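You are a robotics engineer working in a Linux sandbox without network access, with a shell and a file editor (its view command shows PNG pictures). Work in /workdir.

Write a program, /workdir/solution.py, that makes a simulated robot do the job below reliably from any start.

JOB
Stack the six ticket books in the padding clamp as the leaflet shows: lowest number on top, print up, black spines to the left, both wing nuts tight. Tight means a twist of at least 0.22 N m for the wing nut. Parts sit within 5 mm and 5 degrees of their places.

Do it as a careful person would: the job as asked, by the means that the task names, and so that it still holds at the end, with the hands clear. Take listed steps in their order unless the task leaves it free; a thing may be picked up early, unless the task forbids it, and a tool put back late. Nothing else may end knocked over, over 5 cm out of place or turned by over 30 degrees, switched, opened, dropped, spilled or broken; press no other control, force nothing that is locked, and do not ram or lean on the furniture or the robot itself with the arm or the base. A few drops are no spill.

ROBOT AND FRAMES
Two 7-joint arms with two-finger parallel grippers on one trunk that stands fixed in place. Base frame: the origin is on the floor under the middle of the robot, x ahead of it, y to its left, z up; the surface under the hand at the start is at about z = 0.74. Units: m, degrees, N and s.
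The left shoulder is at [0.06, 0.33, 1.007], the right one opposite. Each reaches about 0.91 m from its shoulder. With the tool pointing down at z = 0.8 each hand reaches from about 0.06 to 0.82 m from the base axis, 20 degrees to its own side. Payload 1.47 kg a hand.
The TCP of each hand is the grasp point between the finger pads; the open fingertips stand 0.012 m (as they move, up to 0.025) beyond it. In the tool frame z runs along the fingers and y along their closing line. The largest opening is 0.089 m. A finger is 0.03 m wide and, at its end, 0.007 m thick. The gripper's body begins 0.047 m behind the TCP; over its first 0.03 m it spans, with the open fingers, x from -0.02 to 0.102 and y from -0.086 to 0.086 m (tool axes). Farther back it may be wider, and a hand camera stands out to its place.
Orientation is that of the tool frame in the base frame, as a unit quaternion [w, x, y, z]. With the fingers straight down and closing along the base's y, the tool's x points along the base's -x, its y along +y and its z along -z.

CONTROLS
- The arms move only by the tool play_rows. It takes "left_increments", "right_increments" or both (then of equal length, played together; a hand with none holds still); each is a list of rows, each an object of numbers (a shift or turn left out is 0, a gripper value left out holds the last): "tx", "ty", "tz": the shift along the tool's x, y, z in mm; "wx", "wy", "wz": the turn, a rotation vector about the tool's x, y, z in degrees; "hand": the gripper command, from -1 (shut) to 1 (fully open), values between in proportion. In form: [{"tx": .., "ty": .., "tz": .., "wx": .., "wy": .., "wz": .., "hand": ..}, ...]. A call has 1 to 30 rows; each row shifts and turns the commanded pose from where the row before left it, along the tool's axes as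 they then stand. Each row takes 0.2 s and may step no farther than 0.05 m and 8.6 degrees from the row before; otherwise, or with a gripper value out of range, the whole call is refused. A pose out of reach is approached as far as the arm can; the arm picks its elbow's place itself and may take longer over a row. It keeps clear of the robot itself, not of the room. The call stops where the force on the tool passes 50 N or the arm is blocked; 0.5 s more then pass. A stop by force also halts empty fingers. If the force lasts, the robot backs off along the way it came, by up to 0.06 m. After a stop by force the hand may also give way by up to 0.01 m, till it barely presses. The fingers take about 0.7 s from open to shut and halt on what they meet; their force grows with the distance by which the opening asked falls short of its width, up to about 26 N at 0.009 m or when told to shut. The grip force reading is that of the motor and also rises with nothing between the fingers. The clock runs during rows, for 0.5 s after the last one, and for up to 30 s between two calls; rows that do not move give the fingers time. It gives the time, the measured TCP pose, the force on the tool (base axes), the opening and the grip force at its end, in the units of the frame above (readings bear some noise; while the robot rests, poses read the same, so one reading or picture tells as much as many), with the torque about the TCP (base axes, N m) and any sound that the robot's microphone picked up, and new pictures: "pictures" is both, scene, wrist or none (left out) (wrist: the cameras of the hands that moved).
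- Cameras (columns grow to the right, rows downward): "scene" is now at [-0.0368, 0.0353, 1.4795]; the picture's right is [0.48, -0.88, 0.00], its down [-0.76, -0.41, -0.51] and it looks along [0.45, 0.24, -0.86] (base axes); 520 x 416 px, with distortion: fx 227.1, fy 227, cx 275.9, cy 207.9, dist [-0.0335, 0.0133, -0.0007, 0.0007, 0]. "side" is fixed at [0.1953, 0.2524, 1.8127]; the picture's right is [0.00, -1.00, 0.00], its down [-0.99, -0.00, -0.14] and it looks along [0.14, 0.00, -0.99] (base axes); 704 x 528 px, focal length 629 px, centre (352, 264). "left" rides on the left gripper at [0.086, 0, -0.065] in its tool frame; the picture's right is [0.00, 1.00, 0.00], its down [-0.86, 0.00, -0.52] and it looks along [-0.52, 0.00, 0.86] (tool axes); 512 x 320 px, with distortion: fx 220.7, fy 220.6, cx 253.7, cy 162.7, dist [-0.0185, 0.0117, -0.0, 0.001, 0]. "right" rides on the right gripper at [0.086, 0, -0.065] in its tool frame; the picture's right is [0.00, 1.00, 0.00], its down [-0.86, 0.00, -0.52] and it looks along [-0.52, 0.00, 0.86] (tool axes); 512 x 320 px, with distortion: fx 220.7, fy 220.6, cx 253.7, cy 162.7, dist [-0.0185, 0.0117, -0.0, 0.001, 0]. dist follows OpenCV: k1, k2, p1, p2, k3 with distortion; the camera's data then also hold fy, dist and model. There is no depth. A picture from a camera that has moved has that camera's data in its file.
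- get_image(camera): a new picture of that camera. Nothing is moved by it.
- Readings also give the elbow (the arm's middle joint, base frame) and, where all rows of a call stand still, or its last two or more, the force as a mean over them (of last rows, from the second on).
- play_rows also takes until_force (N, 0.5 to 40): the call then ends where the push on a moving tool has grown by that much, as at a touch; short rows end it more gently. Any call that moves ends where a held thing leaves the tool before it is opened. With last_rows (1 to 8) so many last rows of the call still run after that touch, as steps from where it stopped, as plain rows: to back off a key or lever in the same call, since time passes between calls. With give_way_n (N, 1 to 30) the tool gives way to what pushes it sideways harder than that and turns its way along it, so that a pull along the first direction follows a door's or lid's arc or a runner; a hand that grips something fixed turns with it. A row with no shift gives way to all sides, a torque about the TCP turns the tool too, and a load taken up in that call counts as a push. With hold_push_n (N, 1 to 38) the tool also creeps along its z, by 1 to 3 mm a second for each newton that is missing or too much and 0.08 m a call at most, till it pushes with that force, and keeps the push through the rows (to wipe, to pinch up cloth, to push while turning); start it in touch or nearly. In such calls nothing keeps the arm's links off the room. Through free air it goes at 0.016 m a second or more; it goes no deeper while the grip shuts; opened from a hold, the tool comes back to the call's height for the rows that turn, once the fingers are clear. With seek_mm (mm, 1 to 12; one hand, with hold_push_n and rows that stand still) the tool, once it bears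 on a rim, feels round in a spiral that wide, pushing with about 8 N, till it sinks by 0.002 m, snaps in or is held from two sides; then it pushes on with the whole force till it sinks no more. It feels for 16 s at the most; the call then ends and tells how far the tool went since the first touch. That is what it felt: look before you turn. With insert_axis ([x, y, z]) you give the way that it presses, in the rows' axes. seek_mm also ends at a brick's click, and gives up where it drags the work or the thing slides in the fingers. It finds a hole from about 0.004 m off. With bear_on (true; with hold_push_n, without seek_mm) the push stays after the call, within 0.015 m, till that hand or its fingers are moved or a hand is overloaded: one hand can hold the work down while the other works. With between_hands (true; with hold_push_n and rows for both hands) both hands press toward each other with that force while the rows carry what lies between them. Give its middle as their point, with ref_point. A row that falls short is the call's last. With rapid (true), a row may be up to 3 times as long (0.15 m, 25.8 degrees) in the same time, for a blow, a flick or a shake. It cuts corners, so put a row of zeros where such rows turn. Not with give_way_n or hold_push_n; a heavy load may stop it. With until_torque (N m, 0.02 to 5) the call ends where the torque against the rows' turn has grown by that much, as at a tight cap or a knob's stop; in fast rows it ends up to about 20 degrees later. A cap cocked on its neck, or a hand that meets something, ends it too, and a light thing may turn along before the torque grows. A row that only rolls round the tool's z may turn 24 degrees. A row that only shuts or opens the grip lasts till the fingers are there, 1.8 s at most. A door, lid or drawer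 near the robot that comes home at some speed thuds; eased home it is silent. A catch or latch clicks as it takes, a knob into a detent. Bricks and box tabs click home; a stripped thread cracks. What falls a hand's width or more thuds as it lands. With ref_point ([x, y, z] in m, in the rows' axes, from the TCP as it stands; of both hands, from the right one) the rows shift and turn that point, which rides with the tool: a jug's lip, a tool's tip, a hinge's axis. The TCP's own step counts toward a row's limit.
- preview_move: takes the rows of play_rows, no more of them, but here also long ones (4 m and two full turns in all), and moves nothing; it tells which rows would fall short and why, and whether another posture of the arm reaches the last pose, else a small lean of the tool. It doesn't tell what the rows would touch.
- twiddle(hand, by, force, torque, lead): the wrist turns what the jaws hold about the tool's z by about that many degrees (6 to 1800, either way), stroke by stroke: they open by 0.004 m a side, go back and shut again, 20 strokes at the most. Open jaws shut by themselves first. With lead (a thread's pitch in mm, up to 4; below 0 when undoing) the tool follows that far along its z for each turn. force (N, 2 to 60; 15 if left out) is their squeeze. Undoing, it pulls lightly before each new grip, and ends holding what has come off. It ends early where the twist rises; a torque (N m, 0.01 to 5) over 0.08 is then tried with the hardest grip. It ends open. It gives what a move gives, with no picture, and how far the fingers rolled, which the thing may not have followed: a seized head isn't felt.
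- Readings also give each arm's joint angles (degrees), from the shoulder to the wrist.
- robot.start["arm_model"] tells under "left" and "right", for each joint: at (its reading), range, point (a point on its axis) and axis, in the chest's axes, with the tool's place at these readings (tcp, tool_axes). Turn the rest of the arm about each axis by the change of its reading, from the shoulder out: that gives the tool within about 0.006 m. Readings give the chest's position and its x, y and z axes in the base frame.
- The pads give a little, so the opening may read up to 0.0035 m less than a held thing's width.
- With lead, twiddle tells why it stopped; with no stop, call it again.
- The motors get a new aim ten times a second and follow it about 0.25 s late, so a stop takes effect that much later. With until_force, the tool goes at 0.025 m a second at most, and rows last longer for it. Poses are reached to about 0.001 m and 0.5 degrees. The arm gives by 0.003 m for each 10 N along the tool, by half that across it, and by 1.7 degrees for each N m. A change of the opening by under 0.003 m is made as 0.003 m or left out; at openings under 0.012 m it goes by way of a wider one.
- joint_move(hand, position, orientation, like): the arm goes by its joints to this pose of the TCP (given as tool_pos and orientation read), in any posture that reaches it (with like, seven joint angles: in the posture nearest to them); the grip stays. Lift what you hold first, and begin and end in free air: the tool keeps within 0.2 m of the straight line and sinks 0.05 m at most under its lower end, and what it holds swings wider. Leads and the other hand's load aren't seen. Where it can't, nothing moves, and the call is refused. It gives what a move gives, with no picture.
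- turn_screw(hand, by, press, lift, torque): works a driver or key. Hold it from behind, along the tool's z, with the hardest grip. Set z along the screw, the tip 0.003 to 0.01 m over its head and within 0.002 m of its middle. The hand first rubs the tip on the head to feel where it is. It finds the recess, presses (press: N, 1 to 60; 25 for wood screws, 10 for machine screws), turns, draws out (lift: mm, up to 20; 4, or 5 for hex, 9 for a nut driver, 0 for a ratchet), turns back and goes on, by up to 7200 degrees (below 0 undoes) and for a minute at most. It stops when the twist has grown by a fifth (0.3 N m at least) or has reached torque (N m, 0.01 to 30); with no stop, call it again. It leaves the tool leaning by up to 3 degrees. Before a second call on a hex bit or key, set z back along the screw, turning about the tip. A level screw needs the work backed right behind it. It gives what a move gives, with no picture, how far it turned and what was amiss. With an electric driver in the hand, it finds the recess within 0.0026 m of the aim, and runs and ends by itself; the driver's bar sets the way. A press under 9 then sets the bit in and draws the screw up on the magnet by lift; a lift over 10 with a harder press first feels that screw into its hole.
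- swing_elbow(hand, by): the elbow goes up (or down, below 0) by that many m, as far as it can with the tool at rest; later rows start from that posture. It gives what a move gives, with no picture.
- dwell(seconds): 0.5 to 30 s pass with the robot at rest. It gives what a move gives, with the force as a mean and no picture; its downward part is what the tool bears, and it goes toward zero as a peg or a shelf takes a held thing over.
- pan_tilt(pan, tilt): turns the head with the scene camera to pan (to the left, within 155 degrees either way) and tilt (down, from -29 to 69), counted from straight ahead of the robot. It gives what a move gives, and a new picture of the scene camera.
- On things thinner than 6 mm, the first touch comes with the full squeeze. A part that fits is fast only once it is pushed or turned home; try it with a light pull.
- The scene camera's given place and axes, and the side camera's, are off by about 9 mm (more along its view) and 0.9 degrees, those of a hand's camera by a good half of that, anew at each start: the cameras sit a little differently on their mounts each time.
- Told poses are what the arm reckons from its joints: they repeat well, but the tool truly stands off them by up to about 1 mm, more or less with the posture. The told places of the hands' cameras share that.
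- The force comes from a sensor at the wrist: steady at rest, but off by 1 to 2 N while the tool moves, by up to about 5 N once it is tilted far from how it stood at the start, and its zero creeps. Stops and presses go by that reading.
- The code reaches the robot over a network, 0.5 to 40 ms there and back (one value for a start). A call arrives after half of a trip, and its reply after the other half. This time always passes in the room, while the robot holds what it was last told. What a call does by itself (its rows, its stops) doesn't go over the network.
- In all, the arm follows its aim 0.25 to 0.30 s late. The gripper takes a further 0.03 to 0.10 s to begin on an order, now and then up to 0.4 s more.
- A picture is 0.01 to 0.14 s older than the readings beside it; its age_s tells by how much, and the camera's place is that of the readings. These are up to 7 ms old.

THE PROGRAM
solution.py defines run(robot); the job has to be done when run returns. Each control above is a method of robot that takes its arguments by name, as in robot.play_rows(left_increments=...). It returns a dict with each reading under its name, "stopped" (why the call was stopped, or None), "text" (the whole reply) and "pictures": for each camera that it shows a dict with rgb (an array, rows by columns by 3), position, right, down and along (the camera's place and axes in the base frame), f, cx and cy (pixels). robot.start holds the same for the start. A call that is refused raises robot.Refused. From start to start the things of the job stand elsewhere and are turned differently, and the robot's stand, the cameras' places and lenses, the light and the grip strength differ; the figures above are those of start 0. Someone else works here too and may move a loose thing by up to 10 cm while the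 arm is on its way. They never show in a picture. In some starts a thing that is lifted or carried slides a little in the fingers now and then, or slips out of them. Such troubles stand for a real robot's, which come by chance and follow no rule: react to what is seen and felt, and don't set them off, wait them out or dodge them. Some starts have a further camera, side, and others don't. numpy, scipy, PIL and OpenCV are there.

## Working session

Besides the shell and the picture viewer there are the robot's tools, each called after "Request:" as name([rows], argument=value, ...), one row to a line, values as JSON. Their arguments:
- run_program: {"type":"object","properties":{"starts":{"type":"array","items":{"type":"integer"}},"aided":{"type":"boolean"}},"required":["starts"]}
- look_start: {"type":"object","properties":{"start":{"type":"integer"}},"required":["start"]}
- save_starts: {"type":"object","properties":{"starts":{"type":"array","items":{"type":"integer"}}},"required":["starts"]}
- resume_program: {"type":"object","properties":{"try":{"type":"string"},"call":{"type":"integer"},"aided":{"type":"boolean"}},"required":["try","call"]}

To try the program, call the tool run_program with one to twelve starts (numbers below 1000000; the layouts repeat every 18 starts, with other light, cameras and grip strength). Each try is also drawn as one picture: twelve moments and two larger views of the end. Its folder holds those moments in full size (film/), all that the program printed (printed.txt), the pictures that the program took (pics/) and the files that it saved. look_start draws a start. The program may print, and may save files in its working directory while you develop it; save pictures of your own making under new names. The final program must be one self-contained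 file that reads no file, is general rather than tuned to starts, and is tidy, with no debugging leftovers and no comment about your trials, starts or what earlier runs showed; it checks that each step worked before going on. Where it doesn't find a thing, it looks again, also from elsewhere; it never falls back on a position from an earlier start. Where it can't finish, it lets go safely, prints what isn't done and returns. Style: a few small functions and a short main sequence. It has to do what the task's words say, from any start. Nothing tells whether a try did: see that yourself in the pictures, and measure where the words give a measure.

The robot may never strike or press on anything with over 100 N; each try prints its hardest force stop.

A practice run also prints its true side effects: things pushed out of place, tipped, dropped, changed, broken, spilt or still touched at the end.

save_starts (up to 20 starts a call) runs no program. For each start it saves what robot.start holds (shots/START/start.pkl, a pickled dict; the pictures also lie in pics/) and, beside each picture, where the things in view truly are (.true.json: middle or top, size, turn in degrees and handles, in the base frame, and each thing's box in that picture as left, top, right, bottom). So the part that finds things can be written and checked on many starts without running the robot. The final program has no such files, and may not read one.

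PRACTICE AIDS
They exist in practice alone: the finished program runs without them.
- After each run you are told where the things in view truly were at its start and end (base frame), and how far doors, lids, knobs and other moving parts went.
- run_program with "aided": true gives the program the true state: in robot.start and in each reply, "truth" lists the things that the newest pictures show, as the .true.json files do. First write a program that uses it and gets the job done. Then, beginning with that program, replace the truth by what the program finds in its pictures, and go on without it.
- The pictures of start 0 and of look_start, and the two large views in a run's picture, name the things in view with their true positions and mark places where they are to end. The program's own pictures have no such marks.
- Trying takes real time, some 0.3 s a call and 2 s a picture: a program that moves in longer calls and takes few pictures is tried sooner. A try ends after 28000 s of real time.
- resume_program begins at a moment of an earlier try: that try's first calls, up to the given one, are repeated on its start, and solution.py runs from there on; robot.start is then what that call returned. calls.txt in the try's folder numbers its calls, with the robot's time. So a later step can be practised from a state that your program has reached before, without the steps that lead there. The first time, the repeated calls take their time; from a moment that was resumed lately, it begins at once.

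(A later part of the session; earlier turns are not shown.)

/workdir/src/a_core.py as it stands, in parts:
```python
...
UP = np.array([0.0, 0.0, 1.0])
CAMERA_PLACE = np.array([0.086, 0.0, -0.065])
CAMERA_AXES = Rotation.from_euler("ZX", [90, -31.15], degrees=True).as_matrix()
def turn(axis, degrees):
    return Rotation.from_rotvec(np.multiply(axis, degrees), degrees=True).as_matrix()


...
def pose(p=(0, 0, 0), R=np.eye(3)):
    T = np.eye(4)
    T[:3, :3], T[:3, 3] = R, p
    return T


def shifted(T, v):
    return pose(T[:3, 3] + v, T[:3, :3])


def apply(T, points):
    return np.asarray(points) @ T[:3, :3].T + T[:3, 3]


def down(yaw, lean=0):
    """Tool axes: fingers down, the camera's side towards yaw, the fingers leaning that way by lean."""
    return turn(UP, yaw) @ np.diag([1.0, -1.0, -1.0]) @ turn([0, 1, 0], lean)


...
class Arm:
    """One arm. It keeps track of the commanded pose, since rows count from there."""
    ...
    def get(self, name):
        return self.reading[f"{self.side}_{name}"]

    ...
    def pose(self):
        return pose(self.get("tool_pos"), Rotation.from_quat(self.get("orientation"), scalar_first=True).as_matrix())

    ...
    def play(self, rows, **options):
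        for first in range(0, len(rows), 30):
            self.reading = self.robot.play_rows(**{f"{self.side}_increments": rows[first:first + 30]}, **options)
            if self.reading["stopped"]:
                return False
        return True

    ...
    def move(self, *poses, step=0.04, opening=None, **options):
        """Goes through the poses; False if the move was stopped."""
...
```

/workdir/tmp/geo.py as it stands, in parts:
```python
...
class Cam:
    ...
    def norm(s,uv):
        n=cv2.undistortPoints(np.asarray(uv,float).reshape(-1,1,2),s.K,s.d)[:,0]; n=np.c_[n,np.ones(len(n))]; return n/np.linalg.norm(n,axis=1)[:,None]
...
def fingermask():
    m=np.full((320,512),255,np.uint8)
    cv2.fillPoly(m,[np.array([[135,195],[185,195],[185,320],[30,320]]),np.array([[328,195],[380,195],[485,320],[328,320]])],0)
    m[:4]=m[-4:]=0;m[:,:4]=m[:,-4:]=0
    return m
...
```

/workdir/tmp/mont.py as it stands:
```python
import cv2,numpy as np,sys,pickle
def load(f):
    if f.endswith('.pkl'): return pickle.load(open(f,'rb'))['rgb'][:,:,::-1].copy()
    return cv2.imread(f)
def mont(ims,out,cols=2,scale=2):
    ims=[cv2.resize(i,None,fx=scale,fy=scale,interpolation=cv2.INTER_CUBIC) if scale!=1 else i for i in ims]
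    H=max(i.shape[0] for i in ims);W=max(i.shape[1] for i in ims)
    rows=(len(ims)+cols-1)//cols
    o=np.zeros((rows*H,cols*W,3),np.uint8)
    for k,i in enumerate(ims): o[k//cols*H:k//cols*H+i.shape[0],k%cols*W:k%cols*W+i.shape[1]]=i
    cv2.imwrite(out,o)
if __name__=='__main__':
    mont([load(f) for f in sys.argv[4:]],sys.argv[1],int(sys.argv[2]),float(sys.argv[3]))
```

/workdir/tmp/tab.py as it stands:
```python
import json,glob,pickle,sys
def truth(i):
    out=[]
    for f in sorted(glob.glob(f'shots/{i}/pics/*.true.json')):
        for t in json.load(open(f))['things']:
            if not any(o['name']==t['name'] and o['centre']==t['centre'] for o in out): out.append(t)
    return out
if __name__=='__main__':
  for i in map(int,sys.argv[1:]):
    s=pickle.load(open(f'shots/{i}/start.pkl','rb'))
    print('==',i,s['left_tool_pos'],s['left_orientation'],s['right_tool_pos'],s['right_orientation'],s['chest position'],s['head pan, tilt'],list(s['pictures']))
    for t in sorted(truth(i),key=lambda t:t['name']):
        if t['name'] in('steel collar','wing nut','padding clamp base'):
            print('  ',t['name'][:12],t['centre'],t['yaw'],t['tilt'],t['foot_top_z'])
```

View /workdir/tmp/a.png

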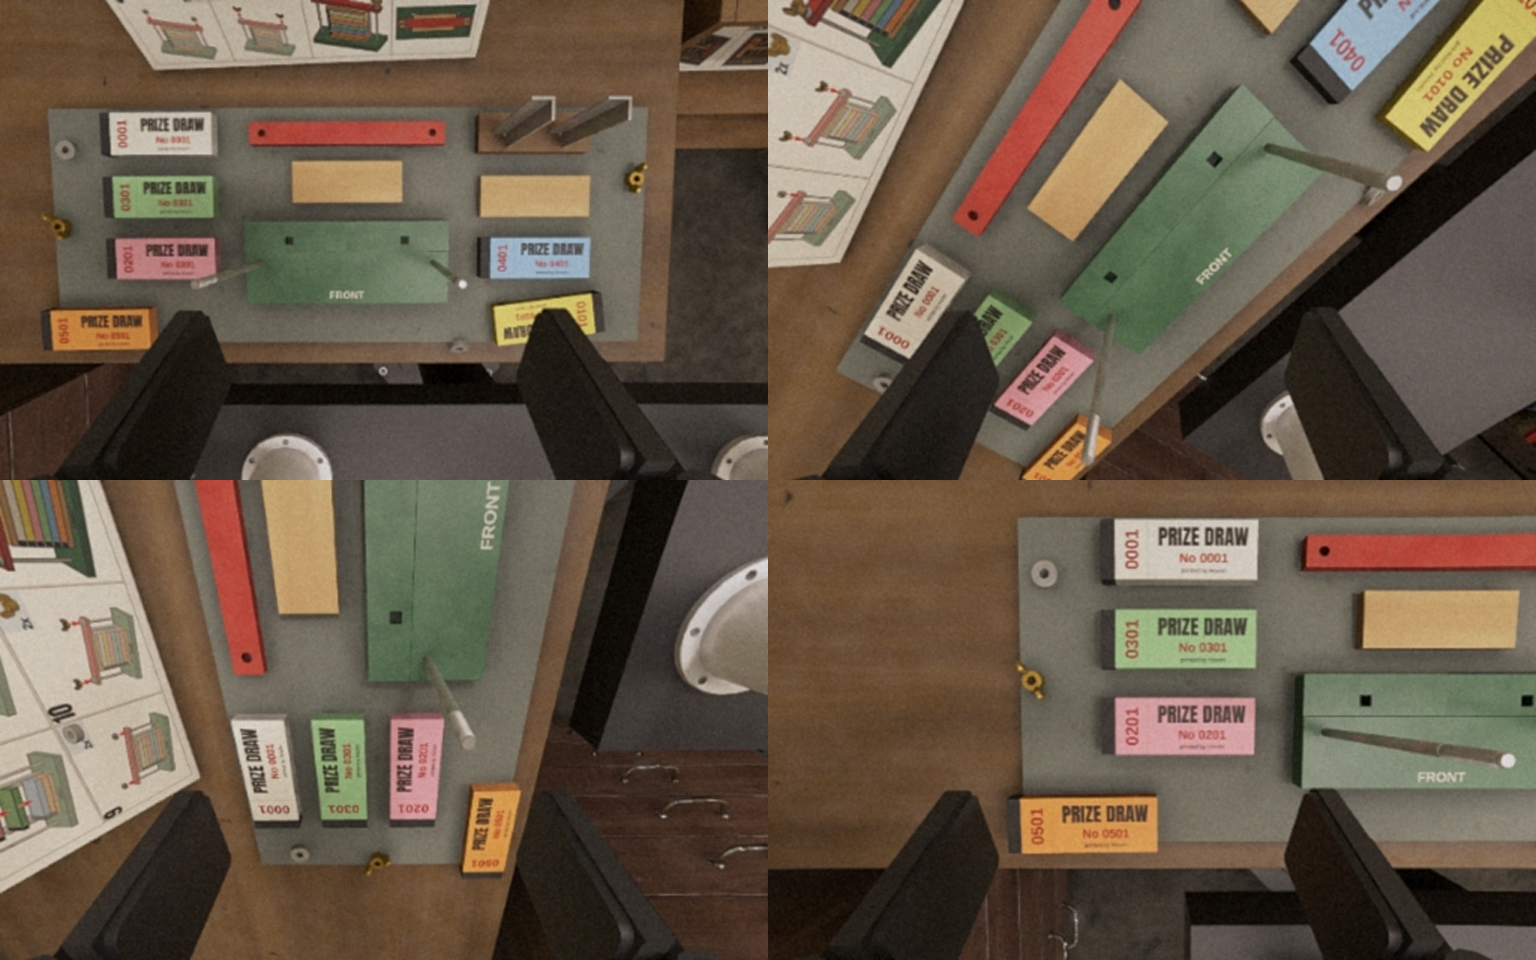

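```bash
cd /workdir && python tmp/mont.py tmp/a.png 4 0.75 runs/003_start7/p0*.pkl
```

```text
(no output)
```

View /workdir/tmp/a.png

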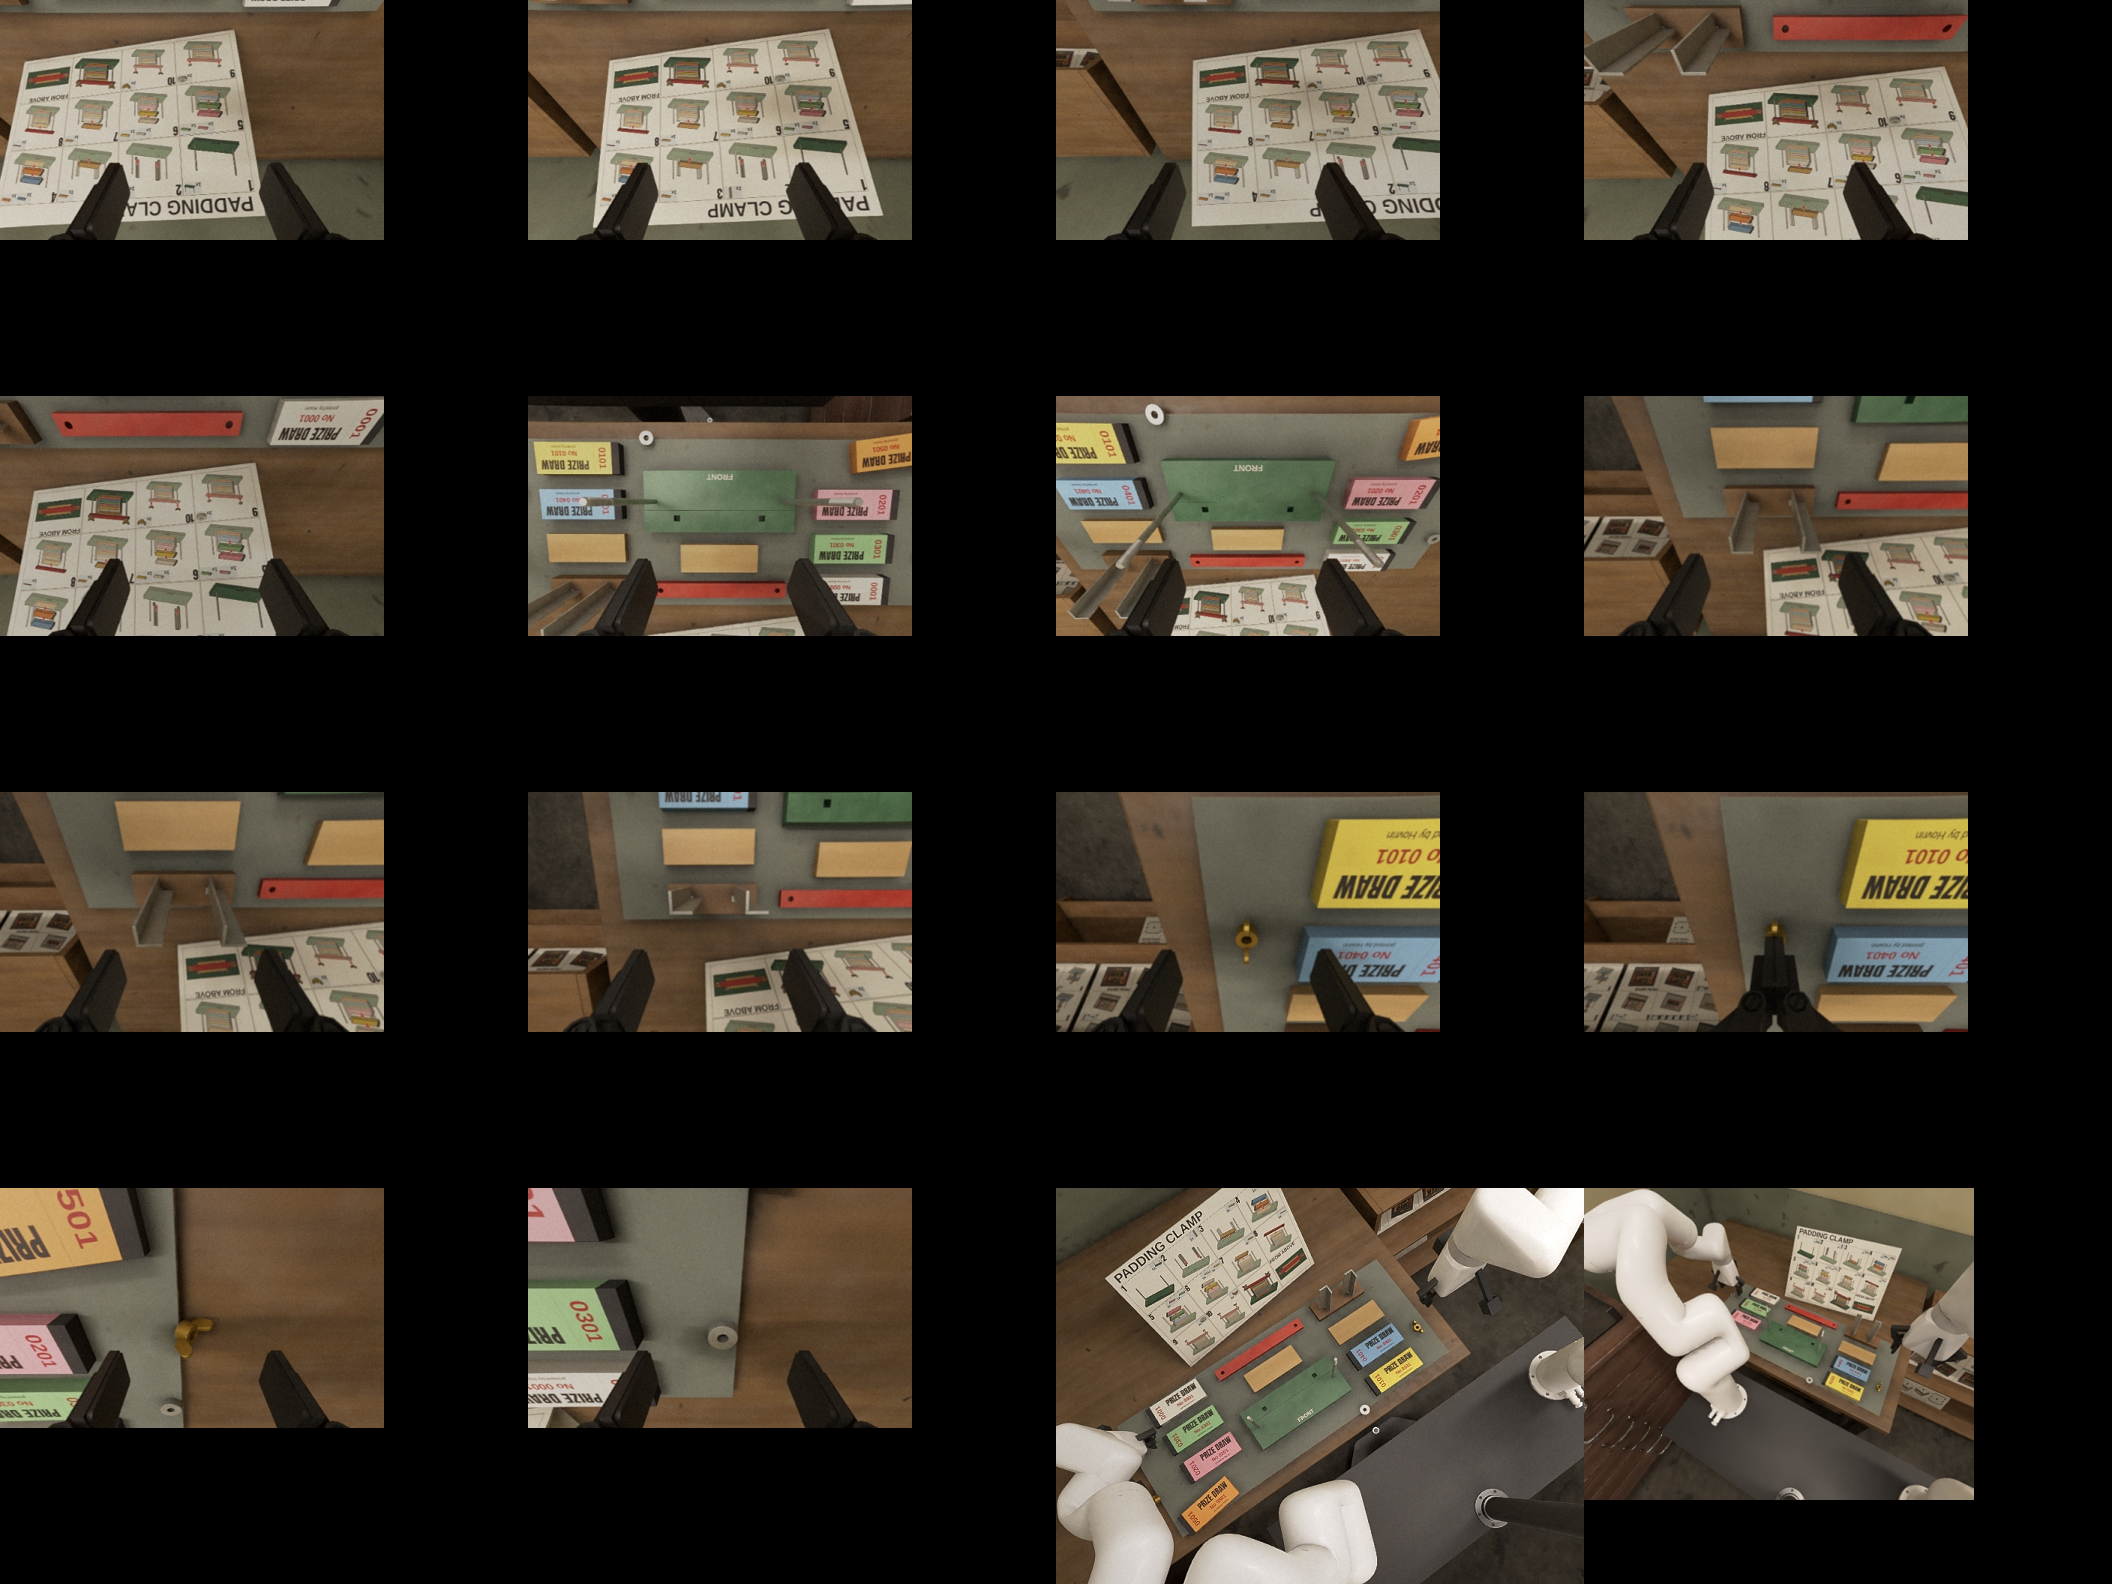

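```bash
cd /workdir && cat > tmp/tab3.py <<'E'
import sys,pickle,glob
sys.path.insert(0,'tmp')
import numpy as np
from tab import truth
def alltruth(s):
    V=pickle.load(open(glob.glob(f'runs/00[78]_start{s}/views.pkl')[0],'rb')); out=[]
    for v in V:
        for t in v['truth']:
            if not any(o['name']==t['name'] and np.linalg.norm(np.subtract(o['centre'],t['centre']))<0.01 for o in out): out.append(t)
    return out
if __name__=='__main__':
  for s in range(18):
    T=alltruth(s); b=[t for t in T if 'base' in t['name']][0]['centre']
    o=f'{s:2d} base {b[0]:.3f} {b[1]:.3f} |'
    for t in sorted(T,key=lambda t:t['name']):
        if t['name'] in('steel collar','wing nut'):
            c=t['centre']; o+=f" {t['name'][0]}({c[0]:.2f},{c[1]:.2f},{c[2]:.3f},t{t['tilt']})"
    print(o)
E
python tmp/tab3.py
```

```text
 0 base 0.367 0.240 | s(0.51,0.60,0.756,t0) s(0.25,0.09,0.751,t45) w(0.41,0.61,0.763,t0) w(0.47,-0.13,0.763,t0)
 1 base 0.417 0.140 | s(0.51,0.48,0.756,t0) s(0.56,-0.18,0.756,t0) w(0.37,0.50,0.763,t0) w(0.46,-0.23,0.763,t0)
 2 base 0.367 0.140 | s(0.27,0.23,0.756,t0) s(0.57,-0.18,0.751,t39) w(0.35,0.50,0.763,t0) w(0.32,-0.24,0.763,t0)
 3 base 0.417 0.190 | s(0.31,0.58,0.752,t49) s(0.51,-0.21,0.751,t46) w(0.46,0.60,0.749,t90) w(0.46,-0.16,0.763,t0)
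 4 base 0.467 0.090 | s(0.54,0.49,0.751,t47) s(0.59,-0.31,0.751,t47) w(0.47,0.50,0.749,t90) w(0.45,-0.27,0.763,t0)
 5 base 0.417 0.240 | s(0.46,0.59,0.756,t0) s(0.56,-0.14,0.756,t0) w(0.40,0.60,0.763,t0) w(0.42,-0.09,0.763,t0)
 6 base 0.367 0.190 | s(0.52,0.39,0.756,t0) s(0.55,-0.14,0.756,t0) w(0.32,0.57,0.763,t0) w(0.35,-0.17,0.763,t0)
 7 base 0.367 0.240 | s(0.47,0.62,0.756,t0) s(0.26,0.11,0.756,t0) w(0.36,0.64,0.756,t53) w(0.35,-0.12,0.763,t0)
 8 base 0.367 0.240 | s(0.27,0.60,0.756,t0) s(0.52,-0.13,0.756,t0) w(0.35,0.60,0.763,t0) w(0.46,-0.13,0.763,t0)
 9 base 0.417 0.190 | s(0.35,0.59,0.752,t49) s(0.58,-0.17,0.756,t0) w(0.43,0.57,0.763,t0) w(0.41,-0.20,0.763,t0)
10 base 0.467 0.190 | s(0.60,0.59,0.751,t41) s(0.68,-0.07,0.751,t42) w(0.47,0.60,0.749,t90) w(0.47,-0.21,0.753,t23)
11 base 0.467 0.240 | s(0.44,0.64,0.752,t90) s(0.38,-0.13,0.756,t0) w(0.41,0.57,0.763,t0) w(0.42,-0.17,0.749,t90)
12 base 0.367 0.290 | s(0.55,0.65,0.756,t0) s(0.27,0.18,0.756,t0) w(0.35,0.63,0.763,t0) w(0.32,-0.08,0.763,t0)
13 base 0.417 0.290 | s(0.61,0.64,0.756,t0) s(0.33,-0.07,0.756,t0) w(0.41,0.66,0.763,t0) w(0.42,-0.08,0.763,t0)
14 base 0.467 0.190 | s(0.61,0.57,0.756,t0) s(0.36,0.09,0.756,t0) w(0.40,0.45,0.763,t0) w(0.55,-0.17,0.763,t0)
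15 base 0.417 0.190 | s(0.58,0.55,0.756,t0) s(0.50,-0.19,0.756,t0) w(0.47,0.59,0.751,t0) w(0.36,-0.16,0.763,t0)
16 base 0.367 0.240 | s(0.43,0.60,0.756,t0) s(0.29,-0.12,0.756,t0) w(0.39,0.59,0.763,t0) w(0.45,-0.10,0.763,t0)
17 base 0.417 0.090 | s(0.50,0.47,0.756,t0) s(0.45,-0.29,0.756,t0) w(0.37,0.50,0.749,t90) w(0.39,-0.32,0.748,t127)
```

```bash
cd /workdir && cat > tmp/fit1.py <<'E'
import sys,pickle,glob,types
sys.path.insert(0,'tmp'); sys.path.insert(0,'src')
import numpy as np, cv2
from a_core import *
def nudged(T,x): return T@pose(x[:3],Rotation.from_rotvec(x[3:]).as_matrix())
def sample(image,px):
    px=px.astype(np.float32); return cv2.remap(image,px[...,0],px[...,1],cv2.INTER_CUBIC,borderMode=cv2.BORDER_REPLICATE)
class V(View):
    def __init__(s,*a):
        super().__init__(*a); s.image=cv2.GaussianBlur(s.rgb.astype(np.float32),(0,0),0.7)
    @property
    def camera(s): return s.tool@s.arm.mount
    def project(s,P):
        q=apply(np.linalg.inv(s.camera),P); x,y=q[...,0]/q[...,2],q[...,1]/q[...,2]; r=x*x+y*y; k1,k2,p1,p2,_=s.dist
        g=1+k1*r+k2*r*r+2*p1*y+2*p2*x
        return np.stack([(x*g+p2*r)*s.K[0,0]+s.K[0,2],(y*g+p1*r)*s.K[1,1]+s.K[1,2]],-1)
def mkarm(): return types.SimpleNamespace(mount=pose(CAMERA_PLACE,CAMERA_AXES),width=0.088)
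def survey(s):
    D=pickle.load(open(glob.glob(f'runs/00[78]_start{s}/views.pkl')[0],'rb')); A={'left':mkarm(),'right':mkarm()}
    return [V(d['pic'],d['tcp'],A[d['side']]) for d in D],D
def rim(corners,z,depth=0,gap=0.003):
    out=[]
    for a,b in zip(corners,np.roll(corners,-1,0)):
        L=np.linalg.norm(b-a); t=(b-a)/L; n=max(1,int(L/gap)-1)
        for s in (np.arange(n)+1)/(n+1):
            p=a+s*(b-a); out.append([[*p,z],[*t,0],UP])
            if depth: out.append([[*p,z-depth],[*t,0],[t[1],-t[0],0]])
    return np.array(out)
def rect(x,y,cx=0,cy=0): return np.array([[1,1],[-1,1],[-1,-1],[1,-1]])*[x/2,y/2]+[cx,cy]
def circ(d,cx=0,cy=0,n=24): a=np.arange(n)*2*np.pi/n; return np.c_[np.cos(a),np.sin(a)]*d/2/np.cos(np.pi/n)+[cx,cy]
from geo import fingermask
FM=fingermask()
def edges(v,model,T,reach):
    P=apply(T,model[:,0]); t=model[:,1]@T[:3,:3].T; f=model[:,2]@T[:3,:3].T
    px=v.project(P); d=v.project(P+1e-4*t)-px; n=d[:,::-1]*[1,-1]/np.linalg.norm(d,axis=1)[:,None]
    o=np.arange(-reach-1,reach+1.01,0.25); prof=sample(v.image,px[:,None]+o[:,None]*n[:,None])
    g=np.linalg.norm(prof[:,4:]-prof[:,:-4],axis=2); o=o[2:-2]
    peak=np.zeros_like(g); peak[:,1:-1]=g[:,1:-1]*(g[:,1:-1]>=g[:,2:])*(g[:,1:-1]>g[:,:-2])
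    k=np.argmax(peak*np.exp(-(o/reach)**2),1).clip(1,len(o)-2); i=np.arange(len(k))
    a,b,c=g[i,k-1],g[i,k],g[i,k+1]; off=o[k]+0.125*np.clip((a-c)/(a-2*b+c-1e-9),-1,1)
    w=np.minimum(peak[i,k]/10,1)**2*(((v.camera[:3,3]-P)*f).sum(1)>0)
    u=np.round(px).astype(int); ins=(u[:,0]>=0)&(u[:,0]<512)&(u[:,1]>=0)&(u[:,1]<320); w*=ins; w[ins]*=FM[u[ins,1],u[ins,0]]>0
    return px+off[:,None]*n,n,w
def solve(views,place,prior,reaches=(10,6,4,3,2,2,2)):
    x=np.zeros(len(prior))
    for reach in reaches:
        E=[edges(v,*place(x,k),reach) for k,v in enumerate(views)]
        def res(x):
            out=[]
            for k,(v,(q,n,w)) in enumerate(zip(views,E)):
                m,T=place(x,k); out.append(((v.project(apply(T,m[:,0]))-q)*n).sum(1))
            return np.concatenate(out)
        W=np.concatenate([e[2] for e in E]); r=res(x); J=np.array([(res(x+1e-6*e)-r)/1e-6 for e in np.eye(len(x))]).T; dx=0*x
        for it in range(5):
            w=W/(1+((r+J@dx)/(reach/5))**2); H=J.T@(J*w[:,None])+np.diag(prior**-2.); dx=-np.linalg.solve(H,J.T@(w*r)+x/prior**2)
        x=x+dx
    r=res(x); solve.info=(np.median(abs(r[W>0.3])),(W>0.3).sum(),np.sqrt(np.diag(np.linalg.inv(H))))
    return x
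if __name__=='__main__':
  from tab3 import alltruth
  np.set_printoptions(precision=2,suppress=True,linewidth=200)
  for s in range(0,18,2):
    Vs,D=survey(s); b=[t for t in alltruth(s) if 'base' in t['name']][0]['centre']; arm=Vs[0].arm; M0=arm.mount.copy(); views=Vs[:5]
    def place(x,k):
        arm.mount=nudged(M0,x[:6]); g=x[9:15]
        m=np.r_[rim(rect(.104,.256),0,.02),rim(rect(.01,.01,.028,.072),0,gap=.002),rim(rect(.01,.01,.028,-.072),0,gap=.002)] if not hasattr(place,'m') else place.m
        place.m=m; m=m.copy(); n=32
        m[-n:,0,0]+=g[0]; m[-n:,0,1]+=g[1]*np.sign(m[-n:,0,1]); m[m[:,0,2]>-0.01,0,2]+=g[2]
        return m,nudged(pose([b[0],b[1],.772]),np.r_[x[6:8],0,0,0,x[8]]+(x[12+6*k:18+6*k]))
    pr=np.r_[[5e-3]*3,[1e-2]*3,.01,.01,.03,.003,.003,.005,np.tile([4e-4]*3+[1e-3]*3,5)]
    x=solve(views,place,pr)
    print(s,'mount',x[:3]*1e3,np.degrees(x[3:6]),'base',x[6:8]*1e3,np.degrees(x[8]).round(2),'geo',x[9:12]*1e3,np.round(solve.info[0],2),solve.info[1])
  print(solve.info[2][:12]*1e3)
E
time python tmp/fit1.py
```

```text
0 mount [ 2.36  3.8  13.95] [-0.27  0.24  0.41] base [ 0.27 -0.43] -0.02 geo [0.08 0.52 0.26] 0.17 1284
2 mount [ 0.26  2.37 -0.04] [ 0.01 -0.02  0.14] base [-0.08  0.34] 0.0 geo [0.16 0.68 0.15] 0.15 1335
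4 mount [-4.1  -1.37  5.21] [0.61 0.54 0.17] base [-0.02 -0.9 ] 0.01 geo [0.02 0.68 0.44] 0.13 1327
6 mount [-3.83  1.38 -2.33] [ 0.12  0.12 -0.53] base [ 0.4  -0.06] -0.03 geo [ 0.01  0.44 -0.05] 0.14 1354
8 mount [ 1.85 -2.83  4.15] [-0.17 -0.01  0.19] base [ 0.16 -1.36] -0.15 geo [0.21 0.56 0.31] 0.15 1404
10 mount [-0.09 -2.46 -1.69] [-0.23 -0.23 -0.02] base [0.14 0.03] 0.01 geo [ 0.11  0.43 -0.12] 0.2 1283
12 mount [ 7.37 -1.24 -1.33] [ 0.23 -0.24  0.02] base [0.18 0.49] 0.06 geo [ 0.18  0.59 -1.09] 0.15 1391
14 mount [-6.38 -6.35 -6.34] [-1.07  0.24  0.36] base [ 0.93 -0.68] -0.0 geo [0.03 0.53 0.33] 0.13 1344
16 mount [-1.24  0.55  5.42] [-0.21  0.18 -0.17] base [1.33 0.15] 0.07 geo [0.11 0.58 0.91] 0.13 1316
[0.6  0.8  0.74 2.08 1.63 1.84 0.31 0.28 2.   0.2  0.21 0.62]
real	0m2.523s
user	0m4.393s
sys	0m0.156s
```

```bash
cd /workdir
cat > exp_lib.py <<'E'

import pickle
np.set_printoptions(precision=4,suppress=True,linewidth=200)
def tip(w): return 0.0112+np.sqrt(.055**2-(w/2-.00894)**2)-.042039
def grip(a,w): a.play([{'hand':max(-1,min(1,w/0.0445-1))}]); return a.width
def say(a,tag,full=False):
    print(tag,a.pose[:3,3],'F',a.get('wrist_force'),'T',a.get('torque'),'w',a.width,a.reading['stopped'] or '',a.reading.get('sound',''), 't',a.reading['time'])
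    if full: print('   ',[l for l in a.reading['text'].split('\n') if not l.startswith(('left_','right_','chest','time','head'))])
N=[0]
def snap(a,tag):
    r=a.robot.get_image(camera=a.side); N[0]+=1
    pickle.dump(dict(tag=tag,side=a.side,pic=r['pictures'][a.side],rgb=r['pictures'][a.side]['rgb'],tcp=a.get('tool_pos'),width=a.width,truth=r.get('truth')),open(f'v{N[0]:02d}_{tag}.pkl','wb'))
    return r.get('truth')
def show(T,name):
    for t in T:
        if name in t['name']: print('   truth',t['name'],t['centre'],t['yaw'],t['tilt'],t['foot_top_z'])
B=np.array([0.417,0.24,0.772])
def at(x,y,z,yaw,lean=0): return pose([B[0]+x,B[1]+y,z],down(yaw,lean))
E
cat > body.py <<'E'
def run(robot):
    L,R=Arm(robot,'left'),Arm(robot,'right')
    R.move(pose([0.28,-0.45,1.05],down(0)))
    for (gx,gy),yaw,(sx,sy),dyaw in (((.164,-.201),-90,(.028,.0725),90),((.164,-.271),90,(.028,-.0725),0)):
        off=np.array([-0.0095,0.0095,0]); z=0.868
        L.move(at(gx+off[0],gy+off[1],0.97,yaw),opening=0.04)
        snap(L,'pre')
        L.move(at(gx+off[0],gy+off[1],z,yaw),step=0.02,until_force=5); say(L,'down')
        grip(L,0); say(L,'grip')
        L.move(shifted(L.aim,[0,0,0.03]),step=0.005); say(L,'lift')
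        show(snap(L,'held'),'guide')
        o=turn(UP,dyaw)@off
        L.move(shifted(L.aim,[0,0,0.03]),at(sx+o[0]+0.03,sy+o[1],z+0.07,yaw+dyaw),at(sx+o[0],sy+o[1],z+0.02,yaw+dyaw),step=0.02); say(L,'over')
        show(snap(L,'over'),'guide')
        L.move(at(sx+o[0],sy+o[1],z-0.004,yaw+dyaw),step=0.002,until_force=3); say(L,'touch',True)
        L.play([{}]*5,hold_push_n=15,seek_mm=5); say(L,'seek',True); L.aim=L.pose
        show(snap(L,'in'),'guide')
        grip(L,0.04); say(L,'open',True)
        L.move(shifted(L.aim,[0,0,0.1]),step=0.02)
        show(snap(L,'after'),'guide')
E
cat src/a_core.py exp_lib.py body.py > solution.py
```

```text
(no output)
```

Request:
run_program(starts=[5], aided=true)

```text
start 5: the program ran to its end; ended at 73 s after 29 calls; force stops 0; side effects: none; picture: runs/009_start5/film.png
truly, at the start (base frame, m): corner guide middle [0.573, 0.047, 0.819], turned -90.0 degrees; corner guide middle [0.573, -0.023, 0.819], turned -90.0 degrees; orange ticket book middle [0.344, 0.48, 0.76], turned -90.0 degrees; blue ticket book middle [0.422, 0.0, 0.76], turned -90.0 degrees; green ticket book middle [0.501, 0.48, 0.76], turned -90.0 degrees; pink ticket book middle [0.422, 0.48, 0.76], turned -90.0 degrees; yellow ticket book middle [0.344, 0.0, 0.76], turned -90.0 degrees; white ticket book middle [0.58, 0.48, 0.76], turned -90.0 degrees; pressing board middle [0.501, 0.0, 0.758], turned -90.0 degrees; pressing board middle [0.52, 0.24, 0.758], turned -90.0 degrees; top bar middle [0.581, 0.24, 0.758], turned -90.0 degrees; steel collar middle [0.457, 0.586, 0.756], turned -25.0 degrees; steel collar middle [0.562, -0.145, 0.756], turned 159.0 degrees; wing nut middle [0.402, 0.598, 0.763], turned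 0.0 degrees; wing nut middle [0.419, -0.093, 0.763], turned -178.0 degrees; padding clamp base middle [0.417, 0.24, 0.839], turned -90.0 degrees
truly, at the end (base frame, m): corner guide middle [0.438, 0.305, 0.823], turned 0.0 degrees; corner guide middle [0.438, 0.175, 0.823], turned -90.0 degrees; orange ticket book middle [0.344, 0.48, 0.76], turned -90.0 degrees; blue ticket book middle [0.422, 0.0, 0.76], turned -90.0 degrees; green ticket book middle [0.501, 0.48, 0.76], turned -90.0 degrees; pink ticket book middle [0.422, 0.48, 0.76], turned -90.0 degrees; yellow ticket book middle [0.344, 0.0, 0.76], turned -90.0 degrees; white ticket book middle [0.58, 0.48, 0.76], turned -90.0 degrees; pressing board middle [0.501, 0.0, 0.758], turned -90.0 degrees; pressing board middle [0.52, 0.24, 0.758], turned -90.0 degrees; top bar middle [0.581, 0.24, 0.758], turned -90.0 degrees; steel collar middle [0.457, 0.586, 0.756], turned -25.0 degrees; steel collar middle [0.562, -0.145, 0.756], turned 159.0 degrees; wing nut middle [0.402, 0.598, 0.763], turned 0.0 degrees; wing nut middle [0.419, -0.093, 0.763], turned -178.0 degrees; padding clamp base middle [0.417, 0.24, 0.839], turned -90.0 degrees
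 commanded pose is now the measured one  t 31.4
    ["left joints allow a turn about the tool's z of: [180.0, -220.0]", 'the left tool went since the first touch: [0.001, -0.0048, -0.0004]', 'stopped in row 5 (left hand): it sank and bears again, or is held from two sides; the commanded pose is now the measured one']
   truth corner guide [0.439, 0.302, 0.824] 1.0 3 [0.761, 0.888]
   truth corner guide [0.573, -0.023, 0.819] -90.0 0 [0.757, 0.882]
open [0.4369 0.2971 0.8694] F [0.0, 0.1, 0.1] T [0.0, 0.02, -0.01] w 0.0396   t 32.5
    ["left joints allow a turn about the tool's z of: [180.0, -220.0]"]
   truth corner guide [0.438, 0.305, 0.823] 0.0 0 [0.761, 0.886]
   truth corner guide [0.573, -0.023, 0.819] -90.0 0 [0.757, 0.882]
down [ 0.5717 -0.0208  0.8677] F [-0.2, 0.0, 0.2] T [0.01, -0.04, -0.01] w 0.0396   t 42.3
grip [ 0.5715 -0.0208  0.8679] F [-0.9, -0.1, 0.6] T [0.0, 0.06, -0.02] w 0.0216   t 43.2
lift [ 0.5718 -0.0211  0.898 ] F [-0.2, 0.0, -0.6] T [0.01, -0.02, 0.0] w 0.0216   t 45.3
   truth corner guide [0.438, 0.305, 0.823] 0.0 0 [0.761, 0.886]
   truth corner guide [0.574, -0.023, 0.85] -90.0 0 [0.787, 0.912]
over [0.4349 0.1772 0.8892] F [0.1, 0.0, -0.4] T [0.01, 0.02, -0.01] w 0.0216   t 49.5
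   truth corner guide [0.438, 0.305, 0.823] 0.0 0 [0.761, 0.886]
   truth corner guide [0.437, 0.176, 0.842] -89.0 1 [0.78, 0.905]
touch [0.4353 0.1767 0.8706] F [0.4, -0.1, 0.5] T [0.0, -0.02, 0.0] w 0.0216 stopped in row 12 (left hand): the force on the tool changed by as much as was asked; the commanded pose now lies on the row's line, as far along as the tool got  t 52.5
    ["left joints allow a turn about the tool's z of: [280.0, -110.0]", "stopped in row 12 (left hand): the force on the tool changed by as much as was asked; the commanded pose now lies on the row's line, as far along as the tool got"]
seek [0.4306 0.177  0.8691] F [9.6, -3.9, 6.9] T [-0.4, -0.8, -0.03] w 0.0216   t 69.7
    ["left joints allow a turn about the tool's z of: [280.0, -120.0]", 'the left tool went since the first touch: [-0.0046, 0.0005, -0.0013]']
   truth corner guide [0.438, 0.305, 0.823] 0.0 0 [0.761, 0.886]
   truth corner guide [0.435, 0.175, 0.824] -89.0 3 [0.761, 0.887]
open [0.4305 0.1769 0.8687] F [-0.1, -0.2, -0.1] T [0.05, 0.0, 0.0] w 0.0396   t 71.1
    ["left joints allow a turn about the tool's z of: [280.0, -120.0]"]
   truth corner guide [0.438, 0.305, 0.823] 0.0 0 [0.761, 0.886]
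   truth corner guide [0.438, 0.175, 0.823] -90.0 0 [0.761, 0.886]
```

```bash
cd /workdir && head -14 runs/009_start5/printed.txt | cut -c1-220; python tmp/mont.py tmp/a.png 3 1 runs/009_start5/v0[1-5]*.pkl runs/009_start5/v10*.pkl
```

```text
down [0.5715 0.0494 0.8675] F [0.1, 0.1, 0.0] T [0.0, 0.01, -0.01] w 0.0405   t 13.3
grip [0.5711 0.0492 0.8674] F [-0.8, -0.4, 0.2] T [-0.03, 0.07, -0.03] w 0.0216   t 14.5
lift [0.5715 0.0486 0.8983] F [0.0, -0.1, -0.5] T [0.01, -0.01, -0.01] w 0.0216   t 16.6
   truth corner guide [0.573, 0.047, 0.85] -90.0 0 [0.788, 0.913]
   truth corner guide [0.573, -0.023, 0.819] -90.0 0 [0.757, 0.882]
over [0.4343 0.3032 0.888 ] F [0.1, 0.0, -0.4] T [0.01, 0.02, -0.01] w 0.0216   t 21.1
   truth corner guide [0.437, 0.305, 0.842] 0.0 0 [0.779, 0.904]
   truth corner guide [0.573, -0.023, 0.819] -90.0 0 [0.757, 0.882]
touch [0.4357 0.3025 0.8711] F [0.5, -0.6, -0.3] T [0.02, 0.06, 0.0] w 0.0216 stopped in row 11 (left hand): the force on the tool changed by as much as was asked; the commanded pose now lies on the row's line, as far al
    ["left joints allow a turn about the tool's z of: [170.0, -220.0]", "stopped in row 11 (left hand): the force on the tool changed by as much as was asked; the commanded pose now lies on the row's line, as far along a
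seek [0.4369 0.2971 0.8694] F [-0.4, -0.2, 0.6] T [-0.06, 0.04, -0.01] w 0.0216 stopped in row 5 (left hand): it sank and bears again, or is held from two sides; the commanded pose is now the measured one  t 31.4
    ["left joints allow a turn about the tool's z of: [180.0, -220.0]", 'the left tool went since the first touch: [0.001, -0.0048, -0.0004]', 'stopped in row 5 (left hand): it sank and bears again, or is held from two s
   truth corner guide [0.439, 0.302, 0.824] 1.0 3 [0.761, 0.888]
   truth corner guide [0.573, -0.023, 0.819] -90.0 0 [0.757, 0.882]
```

View /workdir/tmp/a.png

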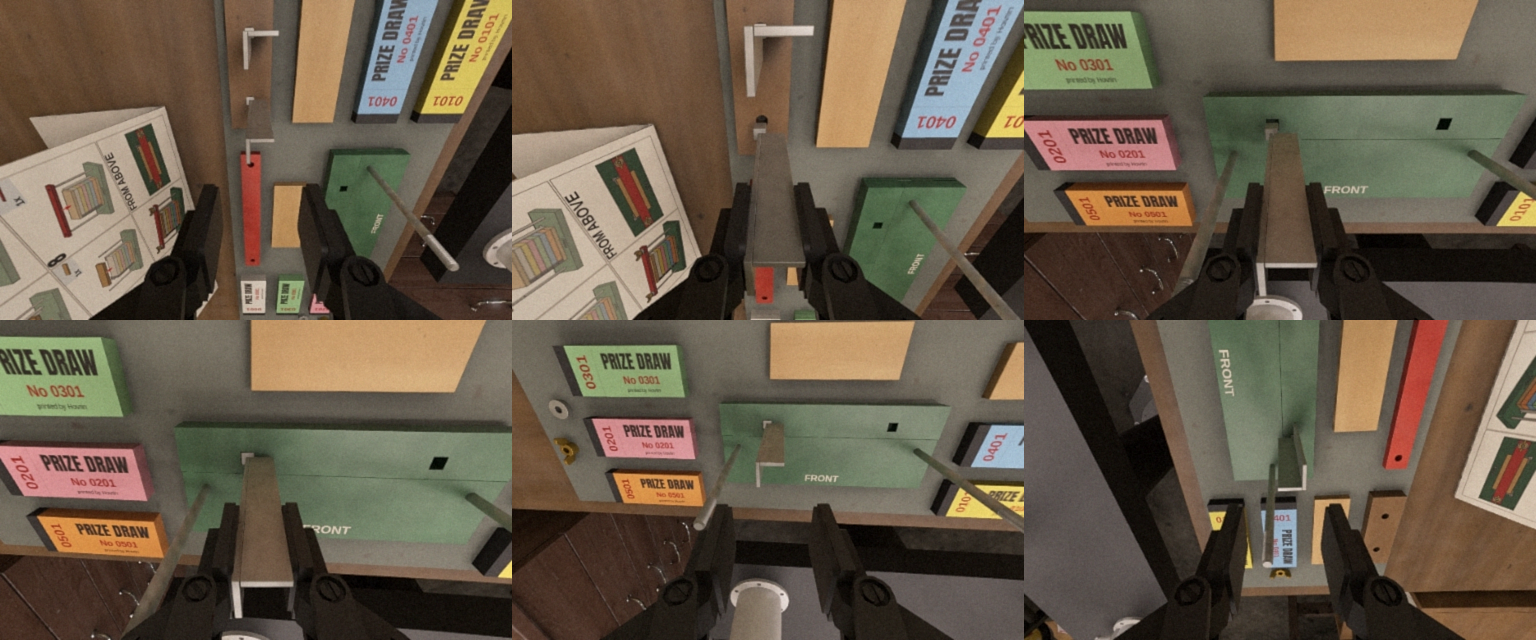

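```bash
cd /workdir && cat > body.py <<'E'
def layer(L,x,y,th,level,errs=(0,),tag=''):
    o=0.012; z=0.752+tip(0.052)+0.002
    L.move(pose([x,y-o,0.98],down(90)),opening=0.066)
    L.move(pose([x,y-o,z+0.03],down(90))); L.move(pose([x,y-o,z],down(90)),step=0.01,until_force=5)
    grip(L,0); say(L,'grip')
    L.move(pose([x,y-o,0.98],down(90)))
    lift=z-0.752
    for e in errs:
        L.move(at(-0.010,-o+e,0.98,90),at(-0.010,-o+e,0.893+lift,90))
        if tag: show(snap(L,tag),tag)
        ok=L.move(at(-0.010,-o+e,level+lift-0.003,90),step=0.004,until_force=2.5); say(L,f'lower {e} (want {level+lift:.4f})')
        if L.pose[2,3]<level+lift+0.003: break
        L.move(shifted(L.aim,[0,0,0.01]))
    grip(L,0.066)
    zp=level+tip(0.066)+0.004
    L.move(shifted(L.aim,[0,0,0.025]),at(-0.085,-o,zp+0.022,90),at(-0.085,-o,zp,90),step=0.02)
    L.move(at(-0.026-0.033-0.004,-o,zp,90),step=0.004,until_force=3); say(L,'push')
    L.move(shifted(L.aim,[-0.01,0,0]),at(-0.08,-o,0.98,90))
def run(robot):
    L,R=Arm(robot,'left'),Arm(robot,'right')
    layer(L,.52,.24,.012,.772,(0.003,0.002,0.0012,0.0005,0),'board')
    T=snap(L,'b'); show(T,'board'); show(T,'guide')
    layer(L,.344,.48,.016,.784,(-0.003,-0.002,-0.0012,-0.0005,0),'orange')
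    T=snap(L,'b'); show(T,'orange'); show(T,'guide')
E
cat src/a_core.py exp_lib.py body.py > solution.py
```

```text
(no output)
```

Request:
resume_program(try="009_start5", call=29, aided=true)

```text
start 5: the program ran to its end; ended at 162 s after 43 calls; force stops 0; side effects: none; picture: runs/010_start5/film.png
truly, at the start (base frame, m): corner guide middle [0.573, 0.047, 0.819], turned -90.0 degrees; corner guide middle [0.573, -0.023, 0.819], turned -90.0 degrees; orange ticket book middle [0.344, 0.48, 0.76], turned -90.0 degrees; blue ticket book middle [0.422, 0.0, 0.76], turned -90.0 degrees; green ticket book middle [0.501, 0.48, 0.76], turned -90.0 degrees; pink ticket book middle [0.422, 0.48, 0.76], turned -90.0 degrees; yellow ticket book middle [0.344, 0.0, 0.76], turned -90.0 degrees; white ticket book middle [0.58, 0.48, 0.76], turned -90.0 degrees; pressing board middle [0.501, 0.0, 0.758], turned -90.0 degrees; pressing board middle [0.52, 0.24, 0.758], turned -90.0 degrees; top bar middle [0.581, 0.24, 0.758], turned -90.0 degrees; steel collar middle [0.457, 0.586, 0.756], turned -25.0 degrees; steel collar middle [0.562, -0.145, 0.756], turned 159.0 degrees; wing nut middle [0.402, 0.598, 0.763], turned 0.0 degrees; wing nut middle [0.419, -0.093, 0.763], turned -178.0 degrees; padding clamp base middle [0.417, 0.24, 0.839], turned -90.0 degrees
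truly, at the end (base frame, m): corner guide middle [0.442, 0.309, 0.824], turned 0.0 degrees; corner guide middle [0.44, 0.174, 0.824], turned -90.0 degrees; orange ticket book middle [0.419, 0.239, 0.794], turned -90.0 degrees; blue ticket book middle [0.422, 0.0, 0.76], turned -90.0 degrees; green ticket book middle [0.501, 0.48, 0.76], turned -90.0 degrees; pink ticket book middle [0.422, 0.48, 0.76], turned -90.0 degrees; yellow ticket book middle [0.344, 0.0, 0.76], turned -90.0 degrees; white ticket book middle [0.58, 0.48, 0.76], turned -90.0 degrees; pressing board middle [0.501, 0.0, 0.758], turned -90.0 degrees; pressing board middle [0.416, 0.241, 0.78], turned -88.0 degrees; top bar middle [0.579, 0.24, 0.758], turned -90.0 degrees; steel collar middle [0.457, 0.586, 0.756], turned -25.0 degrees; steel collar middle [0.562, -0.145, 0.756], turned 159.0 degrees; wing nut middle [0.402, 0.598, 0.763], turned 0.0 degrees; wing nut middle [0.419, -0.093, 0.763], turned -178.0 degrees; padding clamp base middle [0.417, 0.24, 0.839], turned -90.0 degrees
, 0.242, 0.896] -90.0 0 [0.89, 0.902]
lower 0.0012 (want 0.7954) [0.4074 0.2292 0.8007] F [0.0, 0.0, 0.2] T [-0.01, -0.03, 0.01] w 0.052 stopped in row 30 (left hand): the force on the tool changed by as much as was asked; the commanded pose now lies on the row's line, as far along as the tool got  t 109.2
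   truth pressing board [0.501, 0.0, 0.758] -90.0 0 [0.752, 0.764]
   truth pressing board [0.408, 0.241, 0.896] -89.0 0 [0.889, 0.902]
lower 0.0005 (want 0.7954) [0.4064 0.2286 0.8004] F [0.0, 0.0, 1.0] T [0.03, 0.03, 0.02] w 0.052 stopped in row 30 (left hand): the force on the tool changed by as much as was asked; the commanded pose now lies on the row's line, as far along as the tool got  t 119.0
   truth pressing board [0.501, 0.0, 0.758] -90.0 0 [0.752, 0.764]
   truth pressing board [0.408, 0.24, 0.896] -90.0 0 [0.889, 0.902]
lower 0 (want 0.7954) [0.4076 0.2279 0.8003] F [0.4, 0.3, 0.6] T [-0.06, 0.05, 0.0] w 0.052 stopped in row 30 (left hand): the force on the tool changed by as much as was asked; the commanded pose now lies on the row's line, as far along as the tool got  t 128.8
push [0.343  0.2281 0.795 ] F [-1.0, -0.4, 0.9] T [0.03, 0.03, 0.0] w 0.066 stopped in row 5 (left hand): the force on the tool changed by as much as was asked; the commanded pose now lies on the row's line, as far along as the tool got  t 134.5
   truth pressing board [0.501, 0.0, 0.758] -90.0 0 [0.752, 0.764]
   truth pressing board [0.416, 0.241, 0.78] -88.0 0 [0.774, 0.786]
   truth corner guide [0.442, 0.309, 0.824] 0.0 6 [0.76, 0.888]
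   truth corner guide [0.438, 0.175, 0.823] -90.0 0 [0.761, 0.886]
grip [0.3443 0.4674 0.7752] F [0.2, 0.0, 0.2] T [0.01, 0.04, -0.01] w 0.052   t 143.8
   truth orange ticket book [0.407, 0.237, 0.901] -90.0 0 [0.892, 0.909]
lower -0.003 (want 0.8074) [0.4072 0.2256 0.8104] F [0.2, 0.2, 0.2] T [0.05, 0.06, 0.02] w 0.052 stopped in row 29 (left hand): the force on the tool changed by as much as was asked; the commanded pose now lies on the row's line, as far along as the tool got  t 154.7
push [0.345  0.2278 0.8067] F [-1.0, -0.2, 0.5] T [0.02, 0.02, -0.01] w 0.066 stopped in row 6 (left hand): the force on the tool changed by as much as was asked; the commanded pose now lies on the row's line, as far along as the tool got  t 159.6
   truth orange ticket book [0.419, 0.239, 0.794] -90.0 0 [0.786, 0.802]
   truth corner guide [0.442, 0.309, 0.824] 0.0 6 [0.76, 0.888]
   truth corner guide [0.44, 0.174, 0.824] -90.0 2 [0.761, 0.887]
```

```bash
cd /workdir; head -12 runs/010_start5/printed.txt | cut -c1-200; ls runs/010_start5; python tmp/mont.py tmp/a.png 3 1 runs/010_start5/v0[1-8]*.pkl
```

```text
grip [0.5217 0.2276 0.7796] F [2.3, 0.4, 6.5] T [-0.13, 0.11, 0.03] w 0.052   t 79.5
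   truth pressing board [0.501, 0.0, 0.758] -90.0 0 [0.752, 0.764]
   truth pressing board [0.407, 0.243, 0.895] -90.0 1 [0.888, 0.901]
lower 0.003 (want 0.7954) [0.4074 0.2293 0.8029] F [0.0, -0.7, -0.3] T [0.02, 0.01, -0.02] w 0.052 stopped in row 30 (left hand): the force on the tool changed by as much as was asked; the commanded p
   truth pressing board [0.501, 0.0, 0.758] -90.0 0 [0.752, 0.764]
   truth pressing board [0.407, 0.243, 0.897] -90.0 0 [0.891, 0.903]
lower 0.002 (want 0.7954) [0.407  0.23   0.8081] F [0.0, -1.0, -0.3] T [-0.01, 0.02, -0.02] w 0.052 stopped in row 30 (left hand): the force on the tool changed by as much as was asked; the commanded 
   truth pressing board [0.501, 0.0, 0.758] -90.0 0 [0.752, 0.764]
   truth pressing board [0.408, 0.242, 0.896] -90.0 0 [0.89, 0.902]
lower 0.0012 (want 0.7954) [0.4074 0.2292 0.8007] F [0.0, 0.0, 0.2] T [-0.01, -0.03, 0.01] w 0.052 stopped in row 30 (left hand): the force on the tool changed by as much as was asked; the commanded p
   truth pressing board [0.501, 0.0, 0.758] -90.0 0 [0.752, 0.764]
   truth pressing board [0.408, 0.241, 0.896] -89.0 0 [0.889, 0.902]
calls.txt
film
film.png
pics
printed.txt
solution.py
v01_board.pkl
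v02_board.pkl
v03_board.pkl
v04_board.pkl
v05_board.pkl
v06_b.pkl
v07_orange.pkl
v08_b.pkl
```

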